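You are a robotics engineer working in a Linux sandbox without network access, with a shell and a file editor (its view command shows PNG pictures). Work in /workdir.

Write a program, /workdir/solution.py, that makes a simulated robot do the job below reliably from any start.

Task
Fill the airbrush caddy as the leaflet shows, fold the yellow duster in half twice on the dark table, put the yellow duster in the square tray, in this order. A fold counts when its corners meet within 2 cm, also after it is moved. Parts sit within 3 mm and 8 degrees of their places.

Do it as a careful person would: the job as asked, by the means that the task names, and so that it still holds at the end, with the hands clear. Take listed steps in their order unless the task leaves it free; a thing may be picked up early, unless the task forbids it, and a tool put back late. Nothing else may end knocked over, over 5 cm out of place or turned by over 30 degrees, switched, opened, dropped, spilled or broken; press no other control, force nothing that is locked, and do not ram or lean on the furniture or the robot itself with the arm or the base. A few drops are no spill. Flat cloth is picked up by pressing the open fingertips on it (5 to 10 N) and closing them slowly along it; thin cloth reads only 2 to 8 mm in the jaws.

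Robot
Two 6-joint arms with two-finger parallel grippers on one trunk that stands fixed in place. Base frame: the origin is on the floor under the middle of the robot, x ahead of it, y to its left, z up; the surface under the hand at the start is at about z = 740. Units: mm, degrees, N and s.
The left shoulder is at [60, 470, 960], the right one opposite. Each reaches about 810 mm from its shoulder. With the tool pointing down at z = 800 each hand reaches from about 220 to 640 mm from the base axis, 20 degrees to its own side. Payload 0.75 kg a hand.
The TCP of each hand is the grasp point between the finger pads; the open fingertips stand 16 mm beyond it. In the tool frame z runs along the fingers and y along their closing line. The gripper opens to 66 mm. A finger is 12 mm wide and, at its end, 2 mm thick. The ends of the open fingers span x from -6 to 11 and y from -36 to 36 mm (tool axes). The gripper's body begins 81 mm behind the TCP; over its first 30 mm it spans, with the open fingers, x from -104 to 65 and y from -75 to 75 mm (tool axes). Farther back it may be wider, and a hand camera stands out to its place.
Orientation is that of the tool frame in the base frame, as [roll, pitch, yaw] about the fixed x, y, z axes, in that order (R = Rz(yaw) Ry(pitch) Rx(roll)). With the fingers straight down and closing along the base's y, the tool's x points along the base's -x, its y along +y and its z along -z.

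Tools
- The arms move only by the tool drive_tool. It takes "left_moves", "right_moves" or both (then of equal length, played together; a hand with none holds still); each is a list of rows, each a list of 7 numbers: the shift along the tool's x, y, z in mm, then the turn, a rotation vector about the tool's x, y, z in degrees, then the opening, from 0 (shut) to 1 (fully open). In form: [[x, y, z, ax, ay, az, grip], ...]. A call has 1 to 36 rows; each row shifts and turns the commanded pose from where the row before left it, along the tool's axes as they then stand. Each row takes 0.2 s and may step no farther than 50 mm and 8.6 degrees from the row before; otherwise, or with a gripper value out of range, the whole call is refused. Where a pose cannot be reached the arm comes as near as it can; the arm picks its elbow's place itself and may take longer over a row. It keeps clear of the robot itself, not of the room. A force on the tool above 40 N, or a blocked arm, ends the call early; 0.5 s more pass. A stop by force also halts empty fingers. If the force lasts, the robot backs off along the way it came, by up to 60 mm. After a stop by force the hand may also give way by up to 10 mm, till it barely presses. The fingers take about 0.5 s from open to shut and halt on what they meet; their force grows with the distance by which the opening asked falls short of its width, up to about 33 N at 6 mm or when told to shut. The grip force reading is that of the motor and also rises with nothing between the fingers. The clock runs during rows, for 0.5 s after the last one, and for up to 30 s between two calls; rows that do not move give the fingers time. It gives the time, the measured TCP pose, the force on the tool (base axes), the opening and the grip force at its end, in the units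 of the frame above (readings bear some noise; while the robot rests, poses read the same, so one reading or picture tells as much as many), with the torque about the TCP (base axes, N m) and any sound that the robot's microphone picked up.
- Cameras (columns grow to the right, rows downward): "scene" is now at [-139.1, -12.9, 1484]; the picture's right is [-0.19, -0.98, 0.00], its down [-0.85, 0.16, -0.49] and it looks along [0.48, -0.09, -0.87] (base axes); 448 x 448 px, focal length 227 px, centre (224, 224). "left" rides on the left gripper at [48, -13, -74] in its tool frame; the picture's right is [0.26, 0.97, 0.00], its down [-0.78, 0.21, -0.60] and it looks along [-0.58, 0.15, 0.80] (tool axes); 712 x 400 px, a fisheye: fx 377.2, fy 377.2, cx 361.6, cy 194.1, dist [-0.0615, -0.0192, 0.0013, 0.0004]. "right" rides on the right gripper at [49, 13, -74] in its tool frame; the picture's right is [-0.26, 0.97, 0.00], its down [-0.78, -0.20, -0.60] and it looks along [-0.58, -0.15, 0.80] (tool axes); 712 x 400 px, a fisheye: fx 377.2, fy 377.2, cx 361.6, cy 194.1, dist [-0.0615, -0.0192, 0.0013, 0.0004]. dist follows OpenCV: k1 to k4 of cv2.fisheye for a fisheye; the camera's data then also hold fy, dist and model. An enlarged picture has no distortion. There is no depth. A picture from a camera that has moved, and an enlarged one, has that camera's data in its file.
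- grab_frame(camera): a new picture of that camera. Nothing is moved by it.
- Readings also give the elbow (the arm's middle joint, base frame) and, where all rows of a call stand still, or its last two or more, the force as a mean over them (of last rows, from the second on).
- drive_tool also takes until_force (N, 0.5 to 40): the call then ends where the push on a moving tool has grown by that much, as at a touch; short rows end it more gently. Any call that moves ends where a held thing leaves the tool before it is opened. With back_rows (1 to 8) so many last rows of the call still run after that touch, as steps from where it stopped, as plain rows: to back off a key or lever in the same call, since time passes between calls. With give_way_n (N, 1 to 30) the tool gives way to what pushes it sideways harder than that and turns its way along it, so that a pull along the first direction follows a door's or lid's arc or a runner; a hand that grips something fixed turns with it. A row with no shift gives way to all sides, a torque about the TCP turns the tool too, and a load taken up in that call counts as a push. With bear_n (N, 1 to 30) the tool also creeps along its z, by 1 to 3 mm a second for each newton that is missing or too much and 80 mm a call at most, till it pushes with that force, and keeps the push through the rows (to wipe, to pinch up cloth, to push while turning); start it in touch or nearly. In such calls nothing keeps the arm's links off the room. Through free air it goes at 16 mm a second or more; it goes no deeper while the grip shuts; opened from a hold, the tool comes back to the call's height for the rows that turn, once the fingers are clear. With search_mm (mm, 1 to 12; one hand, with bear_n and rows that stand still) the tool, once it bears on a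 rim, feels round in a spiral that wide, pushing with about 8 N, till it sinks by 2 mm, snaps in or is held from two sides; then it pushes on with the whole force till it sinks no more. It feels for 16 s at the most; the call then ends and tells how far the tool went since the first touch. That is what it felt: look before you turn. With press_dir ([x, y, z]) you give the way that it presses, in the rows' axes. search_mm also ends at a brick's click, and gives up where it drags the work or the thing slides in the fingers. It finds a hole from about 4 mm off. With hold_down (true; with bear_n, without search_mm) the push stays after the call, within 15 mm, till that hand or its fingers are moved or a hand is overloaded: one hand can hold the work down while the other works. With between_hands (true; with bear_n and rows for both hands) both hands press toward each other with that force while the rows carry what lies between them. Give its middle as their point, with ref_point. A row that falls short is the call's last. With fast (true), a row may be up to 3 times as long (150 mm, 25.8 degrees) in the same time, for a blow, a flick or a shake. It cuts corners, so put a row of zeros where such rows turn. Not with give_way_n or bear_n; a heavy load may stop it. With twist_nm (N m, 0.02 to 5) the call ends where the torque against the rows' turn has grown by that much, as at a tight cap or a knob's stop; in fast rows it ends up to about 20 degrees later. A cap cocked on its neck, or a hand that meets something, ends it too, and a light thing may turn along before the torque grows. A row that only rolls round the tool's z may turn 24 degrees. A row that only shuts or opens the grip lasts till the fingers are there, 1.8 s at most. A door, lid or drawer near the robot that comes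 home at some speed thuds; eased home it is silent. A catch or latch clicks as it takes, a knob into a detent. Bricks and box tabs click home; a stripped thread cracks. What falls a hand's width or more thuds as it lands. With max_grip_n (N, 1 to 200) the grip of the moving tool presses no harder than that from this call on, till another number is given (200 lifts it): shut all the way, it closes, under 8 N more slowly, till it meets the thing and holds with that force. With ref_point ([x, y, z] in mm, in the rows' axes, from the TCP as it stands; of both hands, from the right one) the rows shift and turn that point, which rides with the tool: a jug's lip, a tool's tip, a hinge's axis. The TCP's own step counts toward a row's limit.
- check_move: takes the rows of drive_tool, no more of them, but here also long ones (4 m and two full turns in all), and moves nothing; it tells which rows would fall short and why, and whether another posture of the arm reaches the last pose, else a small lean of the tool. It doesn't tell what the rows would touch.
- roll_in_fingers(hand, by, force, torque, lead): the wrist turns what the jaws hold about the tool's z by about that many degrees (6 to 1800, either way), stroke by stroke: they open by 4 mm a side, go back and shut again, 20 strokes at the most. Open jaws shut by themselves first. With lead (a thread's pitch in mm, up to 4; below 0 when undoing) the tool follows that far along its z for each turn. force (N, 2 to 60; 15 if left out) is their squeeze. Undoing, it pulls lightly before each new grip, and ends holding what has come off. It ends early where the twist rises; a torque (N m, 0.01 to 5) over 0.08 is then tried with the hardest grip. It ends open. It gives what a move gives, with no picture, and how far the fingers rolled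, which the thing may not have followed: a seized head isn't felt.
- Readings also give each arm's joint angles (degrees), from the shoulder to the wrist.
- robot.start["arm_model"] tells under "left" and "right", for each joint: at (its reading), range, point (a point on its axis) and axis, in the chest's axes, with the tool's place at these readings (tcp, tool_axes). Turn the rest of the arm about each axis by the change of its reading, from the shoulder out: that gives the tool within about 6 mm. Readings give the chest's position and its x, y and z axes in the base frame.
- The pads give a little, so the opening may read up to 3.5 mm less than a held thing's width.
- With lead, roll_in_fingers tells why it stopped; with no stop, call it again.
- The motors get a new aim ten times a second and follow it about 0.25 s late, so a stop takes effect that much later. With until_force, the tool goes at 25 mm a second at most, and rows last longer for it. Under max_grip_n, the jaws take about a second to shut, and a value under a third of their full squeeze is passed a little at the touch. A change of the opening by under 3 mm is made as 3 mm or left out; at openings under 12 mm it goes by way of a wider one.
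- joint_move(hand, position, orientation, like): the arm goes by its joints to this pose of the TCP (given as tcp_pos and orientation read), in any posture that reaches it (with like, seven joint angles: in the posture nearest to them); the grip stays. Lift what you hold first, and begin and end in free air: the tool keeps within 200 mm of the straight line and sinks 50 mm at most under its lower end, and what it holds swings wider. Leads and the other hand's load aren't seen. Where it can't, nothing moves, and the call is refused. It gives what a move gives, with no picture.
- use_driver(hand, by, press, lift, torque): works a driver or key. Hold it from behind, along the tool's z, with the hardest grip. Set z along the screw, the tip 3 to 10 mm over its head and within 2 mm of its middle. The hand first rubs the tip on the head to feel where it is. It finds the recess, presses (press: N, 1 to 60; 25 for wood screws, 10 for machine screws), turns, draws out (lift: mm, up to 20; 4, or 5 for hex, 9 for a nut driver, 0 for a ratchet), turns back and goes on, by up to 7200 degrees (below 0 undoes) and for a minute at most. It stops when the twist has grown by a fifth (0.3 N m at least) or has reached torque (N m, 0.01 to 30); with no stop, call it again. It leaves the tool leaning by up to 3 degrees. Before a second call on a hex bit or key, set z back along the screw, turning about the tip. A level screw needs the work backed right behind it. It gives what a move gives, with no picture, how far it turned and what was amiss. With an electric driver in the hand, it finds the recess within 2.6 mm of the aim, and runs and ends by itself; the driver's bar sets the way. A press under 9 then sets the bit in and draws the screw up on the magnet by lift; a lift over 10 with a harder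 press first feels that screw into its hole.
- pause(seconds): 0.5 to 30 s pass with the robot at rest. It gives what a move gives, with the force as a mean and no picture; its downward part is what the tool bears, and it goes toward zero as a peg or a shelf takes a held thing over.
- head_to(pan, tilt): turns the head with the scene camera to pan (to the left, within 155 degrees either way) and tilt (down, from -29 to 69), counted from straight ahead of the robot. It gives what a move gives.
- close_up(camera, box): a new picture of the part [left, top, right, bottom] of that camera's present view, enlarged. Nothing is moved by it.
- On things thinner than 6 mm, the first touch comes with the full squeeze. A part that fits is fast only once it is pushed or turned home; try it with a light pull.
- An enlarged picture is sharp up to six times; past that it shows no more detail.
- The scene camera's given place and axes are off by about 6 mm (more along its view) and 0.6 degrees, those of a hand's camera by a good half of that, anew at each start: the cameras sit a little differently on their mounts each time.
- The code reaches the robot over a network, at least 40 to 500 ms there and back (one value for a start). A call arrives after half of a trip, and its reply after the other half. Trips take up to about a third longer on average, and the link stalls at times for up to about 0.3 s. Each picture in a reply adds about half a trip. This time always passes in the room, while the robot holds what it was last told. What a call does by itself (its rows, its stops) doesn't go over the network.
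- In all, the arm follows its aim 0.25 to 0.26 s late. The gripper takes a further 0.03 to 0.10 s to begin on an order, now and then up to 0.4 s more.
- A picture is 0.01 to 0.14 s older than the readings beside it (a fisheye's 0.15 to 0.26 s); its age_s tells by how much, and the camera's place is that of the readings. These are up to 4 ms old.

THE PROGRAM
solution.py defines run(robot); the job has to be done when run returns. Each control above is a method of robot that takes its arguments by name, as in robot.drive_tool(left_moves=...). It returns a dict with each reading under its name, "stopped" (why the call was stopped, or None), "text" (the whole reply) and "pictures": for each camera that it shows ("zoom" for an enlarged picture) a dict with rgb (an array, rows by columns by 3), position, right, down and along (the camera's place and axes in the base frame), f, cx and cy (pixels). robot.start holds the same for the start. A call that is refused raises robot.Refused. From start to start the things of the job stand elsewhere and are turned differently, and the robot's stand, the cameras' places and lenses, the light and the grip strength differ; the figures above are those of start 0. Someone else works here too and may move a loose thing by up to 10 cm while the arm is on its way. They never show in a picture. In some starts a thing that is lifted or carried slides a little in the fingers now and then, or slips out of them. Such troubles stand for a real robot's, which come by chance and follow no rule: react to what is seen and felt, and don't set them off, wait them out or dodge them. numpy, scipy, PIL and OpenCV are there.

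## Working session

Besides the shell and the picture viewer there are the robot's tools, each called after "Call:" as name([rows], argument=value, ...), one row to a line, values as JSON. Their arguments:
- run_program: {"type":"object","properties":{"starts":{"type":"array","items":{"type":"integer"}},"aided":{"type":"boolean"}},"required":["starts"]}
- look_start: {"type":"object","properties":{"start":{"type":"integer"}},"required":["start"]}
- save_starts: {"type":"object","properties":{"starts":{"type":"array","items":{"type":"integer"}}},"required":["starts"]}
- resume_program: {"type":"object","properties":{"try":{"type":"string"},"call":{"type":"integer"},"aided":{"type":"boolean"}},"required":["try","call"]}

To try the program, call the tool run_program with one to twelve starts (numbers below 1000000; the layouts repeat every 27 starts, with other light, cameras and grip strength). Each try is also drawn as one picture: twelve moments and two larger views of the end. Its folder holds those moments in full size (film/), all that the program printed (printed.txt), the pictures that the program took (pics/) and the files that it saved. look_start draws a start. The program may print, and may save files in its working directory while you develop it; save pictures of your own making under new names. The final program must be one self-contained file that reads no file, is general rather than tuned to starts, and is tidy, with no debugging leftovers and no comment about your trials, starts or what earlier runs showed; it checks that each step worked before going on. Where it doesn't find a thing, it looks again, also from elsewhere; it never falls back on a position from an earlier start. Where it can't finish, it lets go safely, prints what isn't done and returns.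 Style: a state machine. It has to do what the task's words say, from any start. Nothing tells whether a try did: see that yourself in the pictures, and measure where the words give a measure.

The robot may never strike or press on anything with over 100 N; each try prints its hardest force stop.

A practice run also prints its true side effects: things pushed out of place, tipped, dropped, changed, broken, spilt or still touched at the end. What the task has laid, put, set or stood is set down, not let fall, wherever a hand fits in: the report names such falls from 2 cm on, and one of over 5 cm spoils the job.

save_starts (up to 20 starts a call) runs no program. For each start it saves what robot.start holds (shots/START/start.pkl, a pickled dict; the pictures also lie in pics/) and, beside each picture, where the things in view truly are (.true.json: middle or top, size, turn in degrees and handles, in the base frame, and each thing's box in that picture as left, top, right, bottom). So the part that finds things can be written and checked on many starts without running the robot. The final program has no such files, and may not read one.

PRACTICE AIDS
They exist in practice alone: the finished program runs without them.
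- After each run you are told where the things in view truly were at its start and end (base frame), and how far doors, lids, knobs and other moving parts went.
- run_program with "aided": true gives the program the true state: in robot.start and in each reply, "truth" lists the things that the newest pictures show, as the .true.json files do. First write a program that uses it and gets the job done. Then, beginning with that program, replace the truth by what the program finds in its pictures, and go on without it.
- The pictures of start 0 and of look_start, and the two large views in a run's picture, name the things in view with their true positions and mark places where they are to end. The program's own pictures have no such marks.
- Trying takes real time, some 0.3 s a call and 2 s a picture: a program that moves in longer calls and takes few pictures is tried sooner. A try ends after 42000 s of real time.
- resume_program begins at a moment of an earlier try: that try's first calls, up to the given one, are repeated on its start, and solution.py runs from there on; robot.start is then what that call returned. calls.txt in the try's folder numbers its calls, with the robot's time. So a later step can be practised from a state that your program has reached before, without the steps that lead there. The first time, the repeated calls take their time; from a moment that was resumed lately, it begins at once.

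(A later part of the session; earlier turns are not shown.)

View /workdir/dev/a.png

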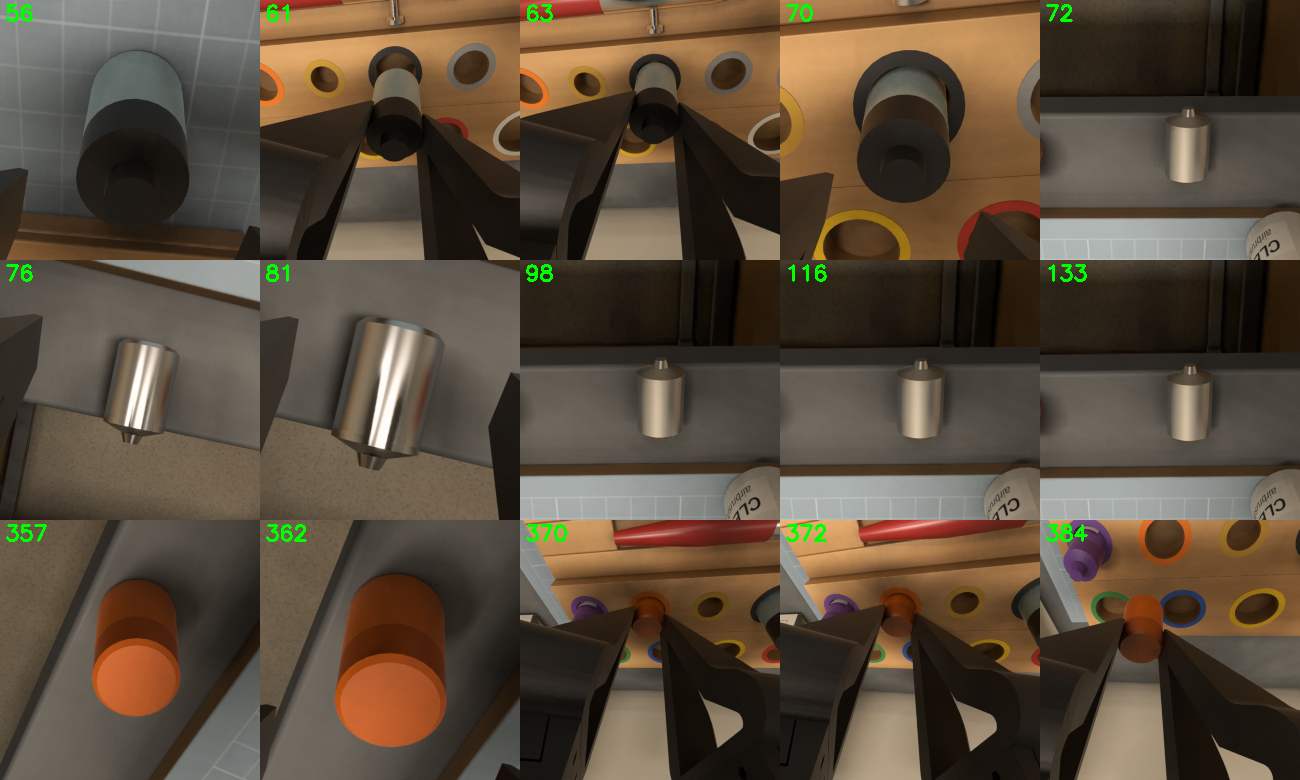

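```bash
cd /workdir; ls src; cat src/40_arm.py
```

```text
10_geometry.py
20_shapes.py
30_vision.py
35_scene.py
40_arm.py
50_plan.py
60_parts.py
70_cloth.py
80_job.py


# -------------------------------------------------------------------- arms

class Trouble(Exception):
    """A step did not work as planned."""


class Link:
    """The robot's controls and its newest readings."""

    def __init__(self, robot):
        self.robot, self.readings = robot, robot.start

    def call(self, control, **arguments):
        try:
            reply = getattr(self.robot, control)(**arguments)
        except self.robot.Refused as refusal:
            raise Trouble(f'{control} was refused: {refusal}') from refusal
        if 'left_tcp_pos' in reply:
            self.readings = reply
        return reply


def hinge(axis, degrees):
    """Rotations about one base axis, for any array of angles."""
    cross = np.cross(np.eye(3), axis)
    radians = np.asarray(degrees)[..., None, None] * RAD
    return np.eye(3) + np.sin(radians) * cross + (1 - np.cos(radians)) * cross @ cross


class Chain:
    """An arm's kinematics as its motors read them. Works on stacks of poses and of joint angles."""
    UPPER_ARM, FOREARM, HAND = np.array([59.55, 0, 300]), 300.0, 199.74

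    def __init__(self, side):
        self.side, self.shoulder = side, np.array([60, 470 * side, 960.0])

    def forward(self, q):
        q = np.moveaxis(q, -1, 0)
        upper = hinge(Z, -self.side * q[0]) @ hinge(Y, q[1])
        fore = upper @ hinge(Y, q[2])
        tool = fore @ hinge(Z, -self.side * q[3]) @ hinge(Y, q[4]) @ hinge(Z, -self.side * q[5])
        T = np.tile(np.eye(4), q.shape[1:] + (1, 1))
        T[..., :3, :3] = tool
        T[..., :3, 3] = self.shoulder + upper @ self.UPPER_ARM + fore[..., 2] * self.FOREARM + tool[..., 2] * self.HAND
        return T

    def joints(self, T):
        """Joint angles with the elbow up; the elbow is straight where the pose is out of reach."""
        x, y, z = np.moveaxis(T[..., :3, 3] - T[..., :3, 2] * self.HAND - self.shoulder, -1, 0)
        upper, crook = norm(self.UPPER_ARM), np.arctan2(self.UPPER_ARM[0], self.UPPER_ARM[2])
        cosine = (x * x + y * y + z * z - upper ** 2 - self.FOREARM ** 2) / (2 * upper * self.FOREARM)
        bend = np.arccos(np.clip(cosine, -1, 1))
        lift = np.arctan2(np.hypot(x, y), z) - np.arctan2(self.FOREARM * np.sin(bend), upper + self.FOREARM * np.cos(bend))
        swivel = np.arctan2(y, x)
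        wrist = hinge(Y, -(lift + bend) / RAD) @ hinge(Z, -swivel / RAD) @ T[..., :3, :3]
        return np.stack([-self.side * swivel, lift - crook, bend + crook,
                         -self.side * np.arctan2(wrist[..., 1, 2], wrist[..., 0, 2]),
                         np.arccos(np.clip(wrist[..., 2, 2], -1, 1)),
                         -self.side * np.arctan2(wrist[..., 2, 1], -wrist[..., 2, 0])], -1) / RAD


class Calibration:
    """A Kalman filter for how the true hand and its camera lie off the readings."""
    OFFSET, SAG, BASE, MOUNT, LOCAL = slice(0, 6), slice(6, 12), slice(12, 18), slice(18, 24), slice(24, 30)
    LOCAL_DOUBT = spread(1.5, 0.3)

    def __init__(self, chain, mount):
        self.chain, self.mount, self.state = chain, mount, np.zeros(30)
        self.doubt = block_diag(np.eye(6) * 2.0 ** 2, np.eye(6) * 0.6 ** 2, spread([7, 7, 3], [0.25, 0.25, 0.7]),
                                spread([2.2, 2.2, 5.5], 0.35, mount[:3, :3]), self.LOCAL_DOUBT)

    def bend(self, q, state):
        """What the true joint angles have over the read ones: offsets, and sag under the arm's weight."""
        _, upper, elbow, roll, pitch, _ = np.moveaxis(q * RAD, -1, 0)
        fore = upper + elbow
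        loads = [0 * fore, 0.6 * (np.sin(upper + 0.2) + np.sin(fore)), np.sin(fore),
                 np.sin(fore) * np.sin(roll) * np.sin(pitch),
                 np.cos(fore) * np.sin(pitch) + np.sin(fore) * np.cos(roll) * np.cos(pitch), 0 * fore]
        return state[self.OFFSET] + state[self.SAG] * np.stack(loads, -1)

    def base(self, state):
        shoulder = pose(position=self.chain.shoulder)
        return twisted(shoulder, state[self.BASE]) @ inverse(shoulder)

    def tool(self, q, state=None):
        state = self.state if state is None else state
        return twisted(self.base(state) @ self.chain.forward(q + self.bend(q, state)), state[self.LOCAL])

    def joints(self, T):
        true = self.chain.joints(inverse(self.base(self.state)) @ twisted(T, -self.state[self.LOCAL]))
        return true - self.bend(true - self.bend(true, self.state), self.state)

    def camera(self, q, state=None):
        state = self.state if state is None else state
        return self.tool(q, state) @ twisted(self.mount, state[self.MOUNT])

    def sensitivity(self, apparent):
        """How the state changes `apparent(state)`, a pose."""
        now = apparent(self.state)
        return np.array([twist_between(now, apparent(self.state + 0.01 * e)) / 0.01 for e in np.eye(30)]).T

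    def learn(self, H, doubt, twist, information):
        """Take in that a thing, expected with covariance `doubt`, was seen off by `twist`."""
        weight = np.linalg.inv(doubt)
        gain = self.doubt @ H.T @ weight
        self.state = self.state - gain @ twist
        self.doubt = self.doubt - gain @ (doubt - np.linalg.inv(weight + information)) @ gain.T

    def wander(self, travel):
        """The error that the joint model leaves changes as the arm moves."""
        keep = np.ones(30)
        keep[self.LOCAL] = np.exp(-travel / 400 - 0.002)
        self.state, self.doubt = self.state * keep, self.doubt * np.outer(keep, keep)
        self.doubt[self.LOCAL, self.LOCAL] += self.LOCAL_DOUBT * (1 - keep[-1] ** 2)


def eased(count):
    t = np.arange(1, count + 1) / count
    return t * t * (3 - 2 * t)


def row_count(A, B, pace):
    """How many rows an eased move takes at a share of the top speed."""
    twist = twist_between(A, B)
    return int(np.ceil(1 + 1.5 * max(norm(twist[:3]) / 45, norm(twist[3:]) / 8) / pace))


def straight(A, B, pace=0.6, count=None):
    twist = twist_between(A, B)
    return np.array([twisted(A, twist * t) for t in eased(count or row_count(A, B, pace))])


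class Arm:
    """One arm. Poses are true tool poses in the world; routes are lists of read joint angles."""
    LOWEST = np.array([-150, -90, 19, -160, 8, -172])
    HIGHEST = np.array([150, 68.5, 165, 160, 122, 172])
    STIFFNESS = 1.4     # N m per degree
    WIDEST, LEAST_STEP = 66.0, 0.025

    def __init__(self, link, name):
        self.link, self.name, self.side = link, name, 1 if name == 'left' else -1
        self.chain = Chain(self.side)
        self.lens = link.robot.start['pictures'][name]
        self.calibration = Calibration(self.chain, inverse(self.read_pose()) @ camera_pose(self.lens))
        self.calibrated, self.knows_duster, self.last_look = False, False, self.q
        # Friction: what each joint reads over its command after moving down (row 0) or up (row 1).
        self.lag = np.array([[0.3, 1.8, 1.1, 0.25, 0.15, 0.35], [-0.3, 0.2, 0.1, -0.25, -0.15, -0.35]])
        self.aim, self.aim_known = self.chain.forward(self.q - self.lag.mean(0)), False
        self.grip, self.held, self.parked = 1.0, None, False
        self.tones = np.float32([5.25, -0.04, 0])

    def read(self, key):
        return self.link.readings[f'{self.name}_{key}']

    def read_pose(self):
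        return pose(Rotation.from_euler('xyz', self.read('orientation'), degrees=True).as_matrix(), self.read('tcp_pos'))

    @property
    def q(self):
        coarse = np.delete(np.array(self.read('joint angles'), float), 2)
        fine = self.chain.joints(self.read_pose())
        return fine if abs(fine - coarse).max() < 2 else coarse

    @property
    def T(self):
        return self.calibration.tool(self.q)

    def uncertainty(self, T):
        """The standard deviation of the tool's place at a pose, in mm."""
        q = self.calibration.joints(T)
        H = self.calibration.sensitivity(lambda state: self.calibration.tool(q, state))[:3]
        return np.sqrt(np.linalg.eigvalsh(H @ self.calibration.doubt @ H.T)[-1])

    @property
    def opening(self):
        return self.read('opening')

    def margin(self, q):
        """Degrees to the nearest limit of each joint."""
        return np.minimum(q - self.LOWEST, self.HIGHEST - q)

    def route(self, poses):
        q = self.calibration.joints(poses)
        if self.margin(q).min() < -1.4 or abs(np.diff(np.vstack([self.q, q]), axis=0)).max() > 60:
            raise Trouble('a pose is out of reach')
        return q

    def aims(self, route, relax):
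        """Commanded poses that lead the joints along a route in spite of their friction.
        With `relax`, joints that have no way to go are commanded so that they stay well stuck."""
        lag, before, out = self.q - self.chain.joints(self.aim), self.q, []
        if relax:
            lag[2:] = self.lag.mean(0)[2:]
        for q in route:
            moving = abs(q - before) > self.LEAST_STEP
            lag = np.where(moving, self.lag[(q > before) * 1, np.arange(6)], lag)
            before = np.where(moving, q, before)
            out.append(self.chain.forward(before - lag))
        return out

    def learn_lag(self, before, route):
        """Update the friction estimate from where a free move ended."""
        lag = self.q - self.chain.joints(self.aim)
        steps = np.diff(np.vstack([before, route]), axis=0)
        for joint, asked in enumerate(steps.T):
            tail = np.cumsum(asked[::-1])
            if abs(tail).max() > self.LEAST_STEP:
                up = int(tail[np.argmax(abs(tail) > self.LEAST_STEP)] > 0)
                change = lag[joint] - self.lag[up, joint]
                self.lag[up, joint] += 0.6 * change
                self.lag[1 - up, joint] += 0.3 * change * (len(route) > 8)
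        middle, half = self.lag.mean(0), np.maximum((self.lag[0] - self.lag[1]) / 2, 0.02)
        self.lag = middle + np.outer((1, -1), half)

    def follow(self, route, opening=None, free=True, **options):
        return drive({self: route}, opening, free, **options)

    def move(self, T, opening=None, pace=0.6, free=True, **options):
        """Go straight to a pose."""
        return self.follow(self.route(straight(self.T, T, pace)), opening, free, **options)

    def miss(self, T, point):
        """How far a point of the tool is from where the pose T would put it."""
        return carry(T, point) - carry(self.T, point)

    def settle(self, T, point=(0, 0, 10), within=0.6, tries=3):
        """Correct the pose until a point of the tool is in its place."""
        if norm(twist_between(self.T, T)[3:]) > 1.5:
            self.move(T, pace=0.3)
        settle({self: carry(T, point)}, point, within, tries)

    def levers(self, q, point):
        """How a point of the tool moves for a degree of each joint."""
        places = [carry(self.calibration.tool(q + step), point) for step in np.vstack([np.zeros(6), np.eye(6) / 10])]
        return 10 * (places[1:] - places[0]).T

    def nudge(self, point, goal):
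        """A short route that takes a point of the tool to a goal; the wrist, which sticks, is left alone."""
        J = self.levers(self.q, point)[:, :3]
        step = np.r_[np.linalg.solve(J.T @ J + 0.3 * np.eye(3), J.T @ (goal - carry(self.T, point))), 0, 0, 0]
        return self.q + step * np.array([[0.5], [1]])

    def shoulder_step(self, point, goal):
        """The step of the two shoulder joints, which alone move smoothly, that takes a point of the tool to the height
        and bearing of a goal; and by how much it then falls short of the goal."""
        step, outward = np.zeros(6), unit((goal - self.chain.shoulder) * (1, 1, 0))
        for _ in range(2):
            *turns, short = np.linalg.solve(np.c_[self.levers(self.q + step, point)[:, :2], outward],
                                            goal - carry(self.calibration.tool(self.q + step), point))
            step[:2] += turns
        return step, short

    def line_up(self, point, goal, height):
        """Hold a point of the tool at a height over a goal, so that the shoulder's lift alone lowers it onto that."""
        for _ in range(7):
            (step, short), J = self.shoulder_step(point, goal), self.levers(self.q, point)
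            note('  line', short, step[0] * norm(J[:, 0]), carry(self.T, point)[2] - goal[2], self.q - self.chain.joints(self.aim))  # dev
            if abs(short) < 0.55 and abs(step[0]) * norm(J[:, 0]) < 0.4:
                return
            fixes = np.array([np.linalg.solve(J[:, [0, 1, joint]], goal - carry(self.T, point) - J @ step) for joint in (2, 3, 4)])
            joint = 2 + np.argmin(abs(fixes[:, 2]) * (3, 1.3, 1))
            away = np.zeros(6)
            if abs(short) >= 0.55:
                step[[0, 1, joint]] += np.clip(fixes[joint - 2], -3, 3)
                # A joint that sticks ends where it should only at the end of a brisk move.
                away[joint] = 1.3 * np.sign(J[2, joint])
            step[1] += height / J[2, 1]
            step[1] *= abs(step[1] * J[2, 1]) > 2
            self.follow(self.q + step + np.outer((1, 1, 0) if away.any() else (0,), away), relax=True)

    def jump(self, q):
        """Go by joint_move, which also tells the commanded pose anew."""
        aim = self.chain.forward(q - self.lag.mean(0))
        reply = self.link.call('joint_move', hand=self.name, position=aim[:3, 3].tolist(),
                               orientation=Rotation.from_matrix(aim[:3, :3]).as_euler('xyz', degrees=True).tolist(),
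                               like=np.insert(q, 2, 0).tolist())
        self.aim, self.aim_known = aim, not reply['stopped']

    def pushing(self, poses, force):
        """A route that asks the soft joints so far beyond poses that the tool pushes with a force on what it touches."""
        route = self.route(np.array(poses))
        return route + force @ self.levers(route[-1], np.zeros(3)) / RAD / 1000 / self.STIFFNESS

    def check_hold(self, width):
        if self.opening < width - 6:
            name, self.held = self.held.name, None
            raise Trouble(f'the {name} has slipped from the fingers')

    def set_opening(self, opening, **options):
        self.follow([self.q], opening, False, **options)

    def look(self, points):
        """An enlarged picture of the hand camera that holds the points."""
        self.calibration.wander(abs(self.q - self.last_look) @ (8, 8, 6, 4, 4, 2))
        self.last_look = self.q
        T, lens = self.calibration.camera(self.q), self.lens
        local = carry(inverse(T), points)
        off_axis = np.minimum(np.arctan2(norm(local[:, :2]), local[:, 2]), 1.0)
        radius = off_axis * (1 + np.polyval([*lens['dist'][::-1], 0], off_axis ** 2))
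        uv = unit(local[:, :2]) * radius[:, None] * lens['f'] + (lens['cx'], lens['cy'])
        size = np.array(lens['rgb'].shape[1::-1])
        half = np.minimum(np.clip(np.ptp(uv, axis=0).max() / 2 + 6, 65, 260), size / 2)
        centre = np.clip((uv.min(0) + uv.max(0)) / 2, half, size - half)
        box = np.r_[centre - half, centre + half].astype(int).tolist()
        picture = self.link.call('close_up', camera=self.name, box=box)['pictures']['zoom']
        view = View(picture['rgb'], picture['f'], (picture['cx'], picture['cy']), T,
                    Thing('fingers', Fingers(self.opening), self.T))
        balance(view, self.tones)
        return view

    def observe(self, view, thing, others=(), least=0.5):
        """Find a thing near its expected pose, and learn about the arm from it. Gives the thing as seen, or None."""
        calibration, q = self.calibration, self.q
        seen_from_camera = inverse(view.T) @ thing.T
        H = calibration.sensitivity(lambda state: calibration.camera(q, state) @ seen_from_camera)
        doubt = H @ calibration.doubt @ H.T + thing.doubt
        found = search(thing, view, doubt, others, 0.7 * (thing.name in KIT))
        if found.found < least or found.count < 20:
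            return None
        if surprise(thing.T, found.T, doubt) < 45:
            calibration.learn(H, doubt, twist_between(thing.T, found.T), found.information / 4)
        correction = calibration.camera(q) @ inverse(view.T)
        view.T, view.hand = calibration.camera(q), view.hand.at(self.T)
        seen = thing.at(correction @ found.T)
        seen.doubt = np.linalg.inv(np.linalg.inv(thing.doubt) + found.information / 20) + spread(0.7, 0.7)
        return seen

    def find_fingertips(self):
        """Learn where the hand camera sits from the fingertips in its picture."""
        calibration, tips = self.calibration, Thing('fingertips', Fingertips(self.opening), np.eye(4))
        view = self.look(carry(self.T, [(x, y, 16) for x in (-25, 20) for y in (-55, 55)]))
        view.T, view.hand = twisted(calibration.mount, calibration.state[calibration.MOUNT]), None
        H = calibration.sensitivity(lambda state: twisted(calibration.mount, state[calibration.MOUNT]) @ inverse(view.T))
        doubt = H @ calibration.doubt @ H.T + spread(0.15, 0.2)
        found = search(tips, view, doubt)
        if found.found > 0.6:
            calibration.learn(H, doubt, twist_between(tips.T, found.T), found.information / 4)
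        return found.found > 0.6


def drive(routes, opening=None, free=True, expect_stop=False, relax=False, **options):
    """Play routes of equal length for one or both arms. `opening` is one width or one for each row."""
    arms = list(routes)
    link, before = arms[0].link, [arm.q for arm in arms]
    aims = [arm.aims(routes[arm], relax) for arm in arms]
    rows = [[] for _ in arms]
    for index, goals in enumerate(zip(*aims)):
        twists = [twist_between(arm.aim, goal) for arm, goal in zip(arms, goals)]
        pieces = int(max(max(norm(twist[:3]) / 49, norm(twist[3:]) / 8.5) for twist in twists)) + 1
        for arm, twist, moves in zip(arms, twists, rows):
            if opening is not None:
                arm.grip = float(np.clip(np.broadcast_to(opening, len(aims[0]))[index] / arm.WIDEST, 0, 1))
            for _ in range(pieces):
                moves.append([*(twist[:3] @ arm.aim[:3, :3] / pieces), *(twist[3:] @ arm.aim[:3, :3] / pieces), arm.grip])
                arm.aim = twisted(arm.aim, twist / pieces)
    for arm, moves in zip(arms, rows):
        moves.append([0, 0, 0, 0, 0, 0, arm.grip])
        arm.parked = False
    calls = np.array_split(np.array(rows), (len(rows[0]) + 35) // 36, axis=1)
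    for call in calls:
        try:
            reply = link.call('drive_tool', **options, **{f'{arm.name}_moves': moves.tolist() for arm, moves in zip(arms, call)})
            short = max(map(float, re.findall(r'short by ([\d.]+) mm', reply['text'])), default=0)
            stopped = reply['stopped'] or (short > 4 and 'a pose was not reached')
        except Trouble as refusal:
            stopped = str(refusal)
        if stopped:
            for arm in arms:
                arm.aim, arm.aim_known = arm.chain.forward(arm.q - arm.lag.mean(0)), False
            if expect_stop:
                return stopped
            raise Trouble(f'the move was stopped: {stopped}')
    if free:
        for arm, q in zip(arms, before):
            arm.learn_lag(q, routes[arm])
    return None


def settle(goals, point, within, tries, weights=(1, 1, 0.5)):
    """Correct one or both arms until a point of each tool is at its goal."""
    for _ in range(tries):
        routes = {arm: arm.nudge(point, goal) for arm, goal in goals.items()
                  if norm((goal - carry(arm.T, point)) * weights) >= within}
        if routes:
            drive(routes)
```

```bash
cd /workdir; cat src/80_job.py
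```

```text
# ----------------------------------------------------------------- the job

class Job:
    """The state machine. Each state is a method that gives the next state."""
    PARTS = ['airbrush', *KIT]
    WORK_AREA = [np.array([500, y, BOARD_Z]) for y in (130, -250, 480)]

    def __init__(self, robot):
        self.link = Link(robot)
        self.head, self.arms = Head(self.link), [Arm(self.link, name) for name in ('left', 'right')]
        self.world = self.planner = self.view = None
        self.placed, self.stowed, self.failures, self.undone = [], False, Counter(), []

    def run(self, state):
        while state is not None:
            save_job(self, state.__name__)  # dev
            try:
                state = state()
            except Trouble as trouble:
                note('TROUBLE', state.__name__, trouble)  # dev
                print(f'Setback in {state.__name__}: {trouble}.')
                state = self.after(trouble, state)
        self.undone += [f'the {name} is not in the caddy' for name in self.PARTS if name not in self.placed]
        self.undone += ['the duster is not in the tray, folded twice'] * (not self.stowed)
        if self.undone:
            print('Not done:', '; '.join(dict.fromkeys(self.undone)))

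    @property
    def waiting(self):
        """The parts that still have to go in, in the leaflet's order."""
        return [name for name in self.PARTS if name not in self.placed and self.failures[name] < 7]

    def after(self, trouble, state):
        """Count a failure and choose the state that recovers from it."""
        if state == self.fill and self.waiting:
            self.failures[self.waiting[0]] += 1
            return self.free_hands
        self.failures[state.__name__] += 1
        if self.failures[state.__name__] < 5:
            return self.free_hands if self.waiting else self.free_duster
        self.undone.append(str(trouble))
        return None if state == self.finish else self.finish

    def alone(self, arm):
        """Get one arm ready to work, with the other out of its way."""
        for other in self.arms:
            if other is not arm:
                park(self.world, other)
        if not arm.calibrated:
            calibrate(self.world, arm)
            if arm.side < 0 and self.world.duster is not None:
                calibrate_over_duster(self.world, arm)
        return arm

    def look_over(self, target):
        """A view of the scene camera with both hands out of it."""
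        for arm in self.arms:
            park(self.world, arm)
        view = self.head.survey(target)
        balance(view, self.head.tones)
        return view

    def locate_caddy(self):
        for target in self.WORK_AREA:
            view = self.look_over(target)
            try:
                if self.world is not None and self.head.confirms(view, self.world):
                    return view
                caddy = self.head.level(view, find_caddy(view))
            except Trouble:
                continue
            if self.world is None:
                self.world = World(caddy)
                self.planner = Planner(self.world, self.arms)
            self.world.set_caddy(caddy)
            reference = board_tones(view, self.world)
            self.head.tones = view.balance = self.head.tones if reference is None else reference
            self.world.set_caddy(caddy, leaflet_edge(view, caddy))
            for name in self.placed:
                self.world.parts[name] = self.world.parts[name].at(self.world.place(name))
            return view
        raise Trouble('the caddy is not found')

    def survey(self):
        """Find the caddy, the duster and every part that is not yet in its place."""
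        view = self.locate_caddy()
        world = self.world
        try:
            world.duster = Cloth(view)
        except Trouble:
            world.duster = None
        loose = [name for name in self.PARTS if name not in self.placed]
        world.parts = {name: world.parts[name] for name in self.placed}
        for name in loose:
            part = Thing(name, shape_of(name), world.place(name))
            if self.failures[name] and merit_of(view, part, world.others() + [world.caddy]) > 0.85:
                world.parts[name] = part
        world.parts.update(Finder(view, world).find([name for name in loose if name not in world.parts]))
        return self.seek if self.missing() else self.fill

    def missing(self):
        """The parts that are not found, or only faintly after a faint match has proved wrong."""
        parts, misled = self.world.parts, [name for name, _ in self.world.disproved]
        return [name for name in self.waiting if name not in parts or (name in misled and parts[name].merit < 0.85)]

    def seek(self):
        """Look for missing parts to both sides, then from above with a hand camera."""
        world, missing = self.world, self.missing()
        spots = carry(world.caddy.T, [(x, y, 0) for y in (0, -190, 190, -380) for x in (-190, -20)])
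        for index, target in enumerate(self.WORK_AREA[1:] + list(spots)):
            if index < 2:
                view = self.look_over(target)
            else:
                arm = self.alone(self.arms[int(target[1] < -100)])
                hover(world, arm, target, 300)
                view = arm.look(frame_at(target, 130))
            for name, part in Finder(view, world).find(missing).items():
                if name not in world.parts or part.merit > world.parts[name].merit:
                    world.parts[name] = part
            missing = [name for name in missing if name not in world.parts or world.parts[name].merit < 0.8]
            if not missing:
                break
        return self.fill

    def fill(self):
        """Take the next part one move nearer to its place."""
        if not self.waiting:
            return self.review
        name, world = self.waiting[0], self.world
        if name not in world.parts:
            raise Trouble(f'the {name} is not found')
        if not world.parts[name].plain or self.failures[name] >= 2:
            examine(world, self.alone(self.arms[int(world.parts[name].middle[1] < -120)]), name)
        move = self.planner.next_move(world.parts[name], self.failures[name])
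        note('PLAN', name, move.arm.name, move.final, move.cost, move.width, move.pick[:3, 2], move.goal[:3, 3], move.arm.calibration.joints(move.pick), move.arm.calibration.joints(move.place))  # dev
        self.alone(move.arm)
        Handler(world, move).run()
        self.failures[name] += 0.5
        return self.recheck

    def tick_off(self, name):
        self.world.parts[name] = Thing(name, shape_of(name), self.world.place(name))
        self.placed.append(name)

    def recheck(self):
        """Tick the next part off if it was last seen in its place, or near it and a closer look shows it there."""
        for name in self.waiting[:1]:
            part = self.world.parts.get(name)
            note('RESULT', name, part and np.array(self.world.error(part)), part and part.plain)  # dev
            if part is not None and self.world.error(part)[0] < 6:
                if (part.plain and self.world.fits(part)) or is_seated(self.world, self.alone(self.arms[0]), name):
                    self.tick_off(name)
        return self.fill

    def free_hands(self):
        """Put down what a hand still holds and draw it back."""
        for arm in self.arms:
            if arm.held is not None and arm.opening > 5:
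                name = arm.held.name
                arm.move(clear_above(self.world, arm, arm.T, load_cloud(arm), least=5), pace=0.3, free=False)
                Handler(self.world, self.planner.rid(arm, self.failures[name] < 2.5 and not self.failures['free_hands'])).put()
            arm.held = None
            if not arm.parked and self.world is not None:
                withdraw(self.world, arm)
        self.failures['free_hands'] = 0
        if self.world is not None:
            self.recheck()
        return self.survey

    def review(self):
        """See that every part is still in its place, and give those that were left out a second round."""
        view, world = self.locate_caddy(), self.world
        self.failures['review'] += 1
        if self.failures['review'] > 2:
            return self.see_duster
        for name in list(self.placed):
            merit = merit_of(view, world.parts[name], world.others(name) + [world.caddy])
            note('review', name, merit, np.array(world.parts[name].why))  # dev
            if merit < 0.72 and not is_seated(world, self.alone(self.arms[0]), name):
                self.placed.remove(name)
        for name in set(self.PARTS) - set(self.placed):
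            self.failures[name] = min(self.failures[name], 3)
        return self.survey if self.waiting else self.see_duster

    def locate_duster(self):
        """Find the duster, and the tray unless the duster covers it."""
        world = self.world
        for shift in ((-130, -414, 0), (-130, -250, 0), (-100, -600, 0)):
            view = self.look_over(at_height(world.caddy.T[:3, 3] + shift, 0))
            with suppress(Trouble):
                world.duster = Cloth(view)
                if world.tray is None or norm(world.duster.middle - world.tray.middle) > 90:
                    world.tray = find_tray(view)
                seen(self, view)  # dev
                if world.duster.whole:
                    return world.duster
        raise Trouble('the duster and the tray are not seen')

    def see_duster(self):
        """Tell by the duster's outline how far the work on it has got."""
        duster = self.locate_duster()
        in_tray = norm(duster.middle - self.world.tray.middle) < 45
        self.stowed = in_tray and duster.folds == 2
        self.failures[duster.folds] += 1
        note('notch', duster.notch(0), duster.notch(1))  # dev
        if in_tray or duster.folds is None or self.failures[duster.folds] > 5:
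            return self.finish
        if duster.folds == 2 and duster.notch(0) > 20:
            self.undone.append('the corners of the duster do not meet')
        return (self.fold_once, self.fold_again, self.stow)[duster.folds]

    def fold_once(self):
        for arm in self.arms[::-1]:
            if not arm.knows_duster:
                calibrate_over_duster(self.world, self.alone(arm))
        fold_once(self.world, self.head, *self.arms)
        return self.see_duster

    def fold_again(self):
        fold_again(self.world, self.head, self.arms[1])
        return self.see_duster

    def stow(self):
        stow(self.world, self.arms[1])
        return self.see_duster

    def free_duster(self):
        """Lower the duster where a hand still holds it, let go and draw back."""
        for arm in self.arms:
            if not arm.parked:
                if 0.4 < arm.opening < 15 and tips(arm)[2] > TABLE_Z + 30:
                    arm.move(shifted(arm.T, Z * (TABLE_Z + 26 - tips(arm)[2])), pace=0.3, free=False)
        for arm in self.arms:
            if not arm.parked:
                arm.set_opening(44)
                withdraw(self.world, arm)
        return self.see_duster

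    def finish(self):
        for arm in self.arms:
            if arm.held is None:
                park(self.world, arm)
        return None


def run(robot):
    job = Job(robot)
    job.run(job.survey)
```

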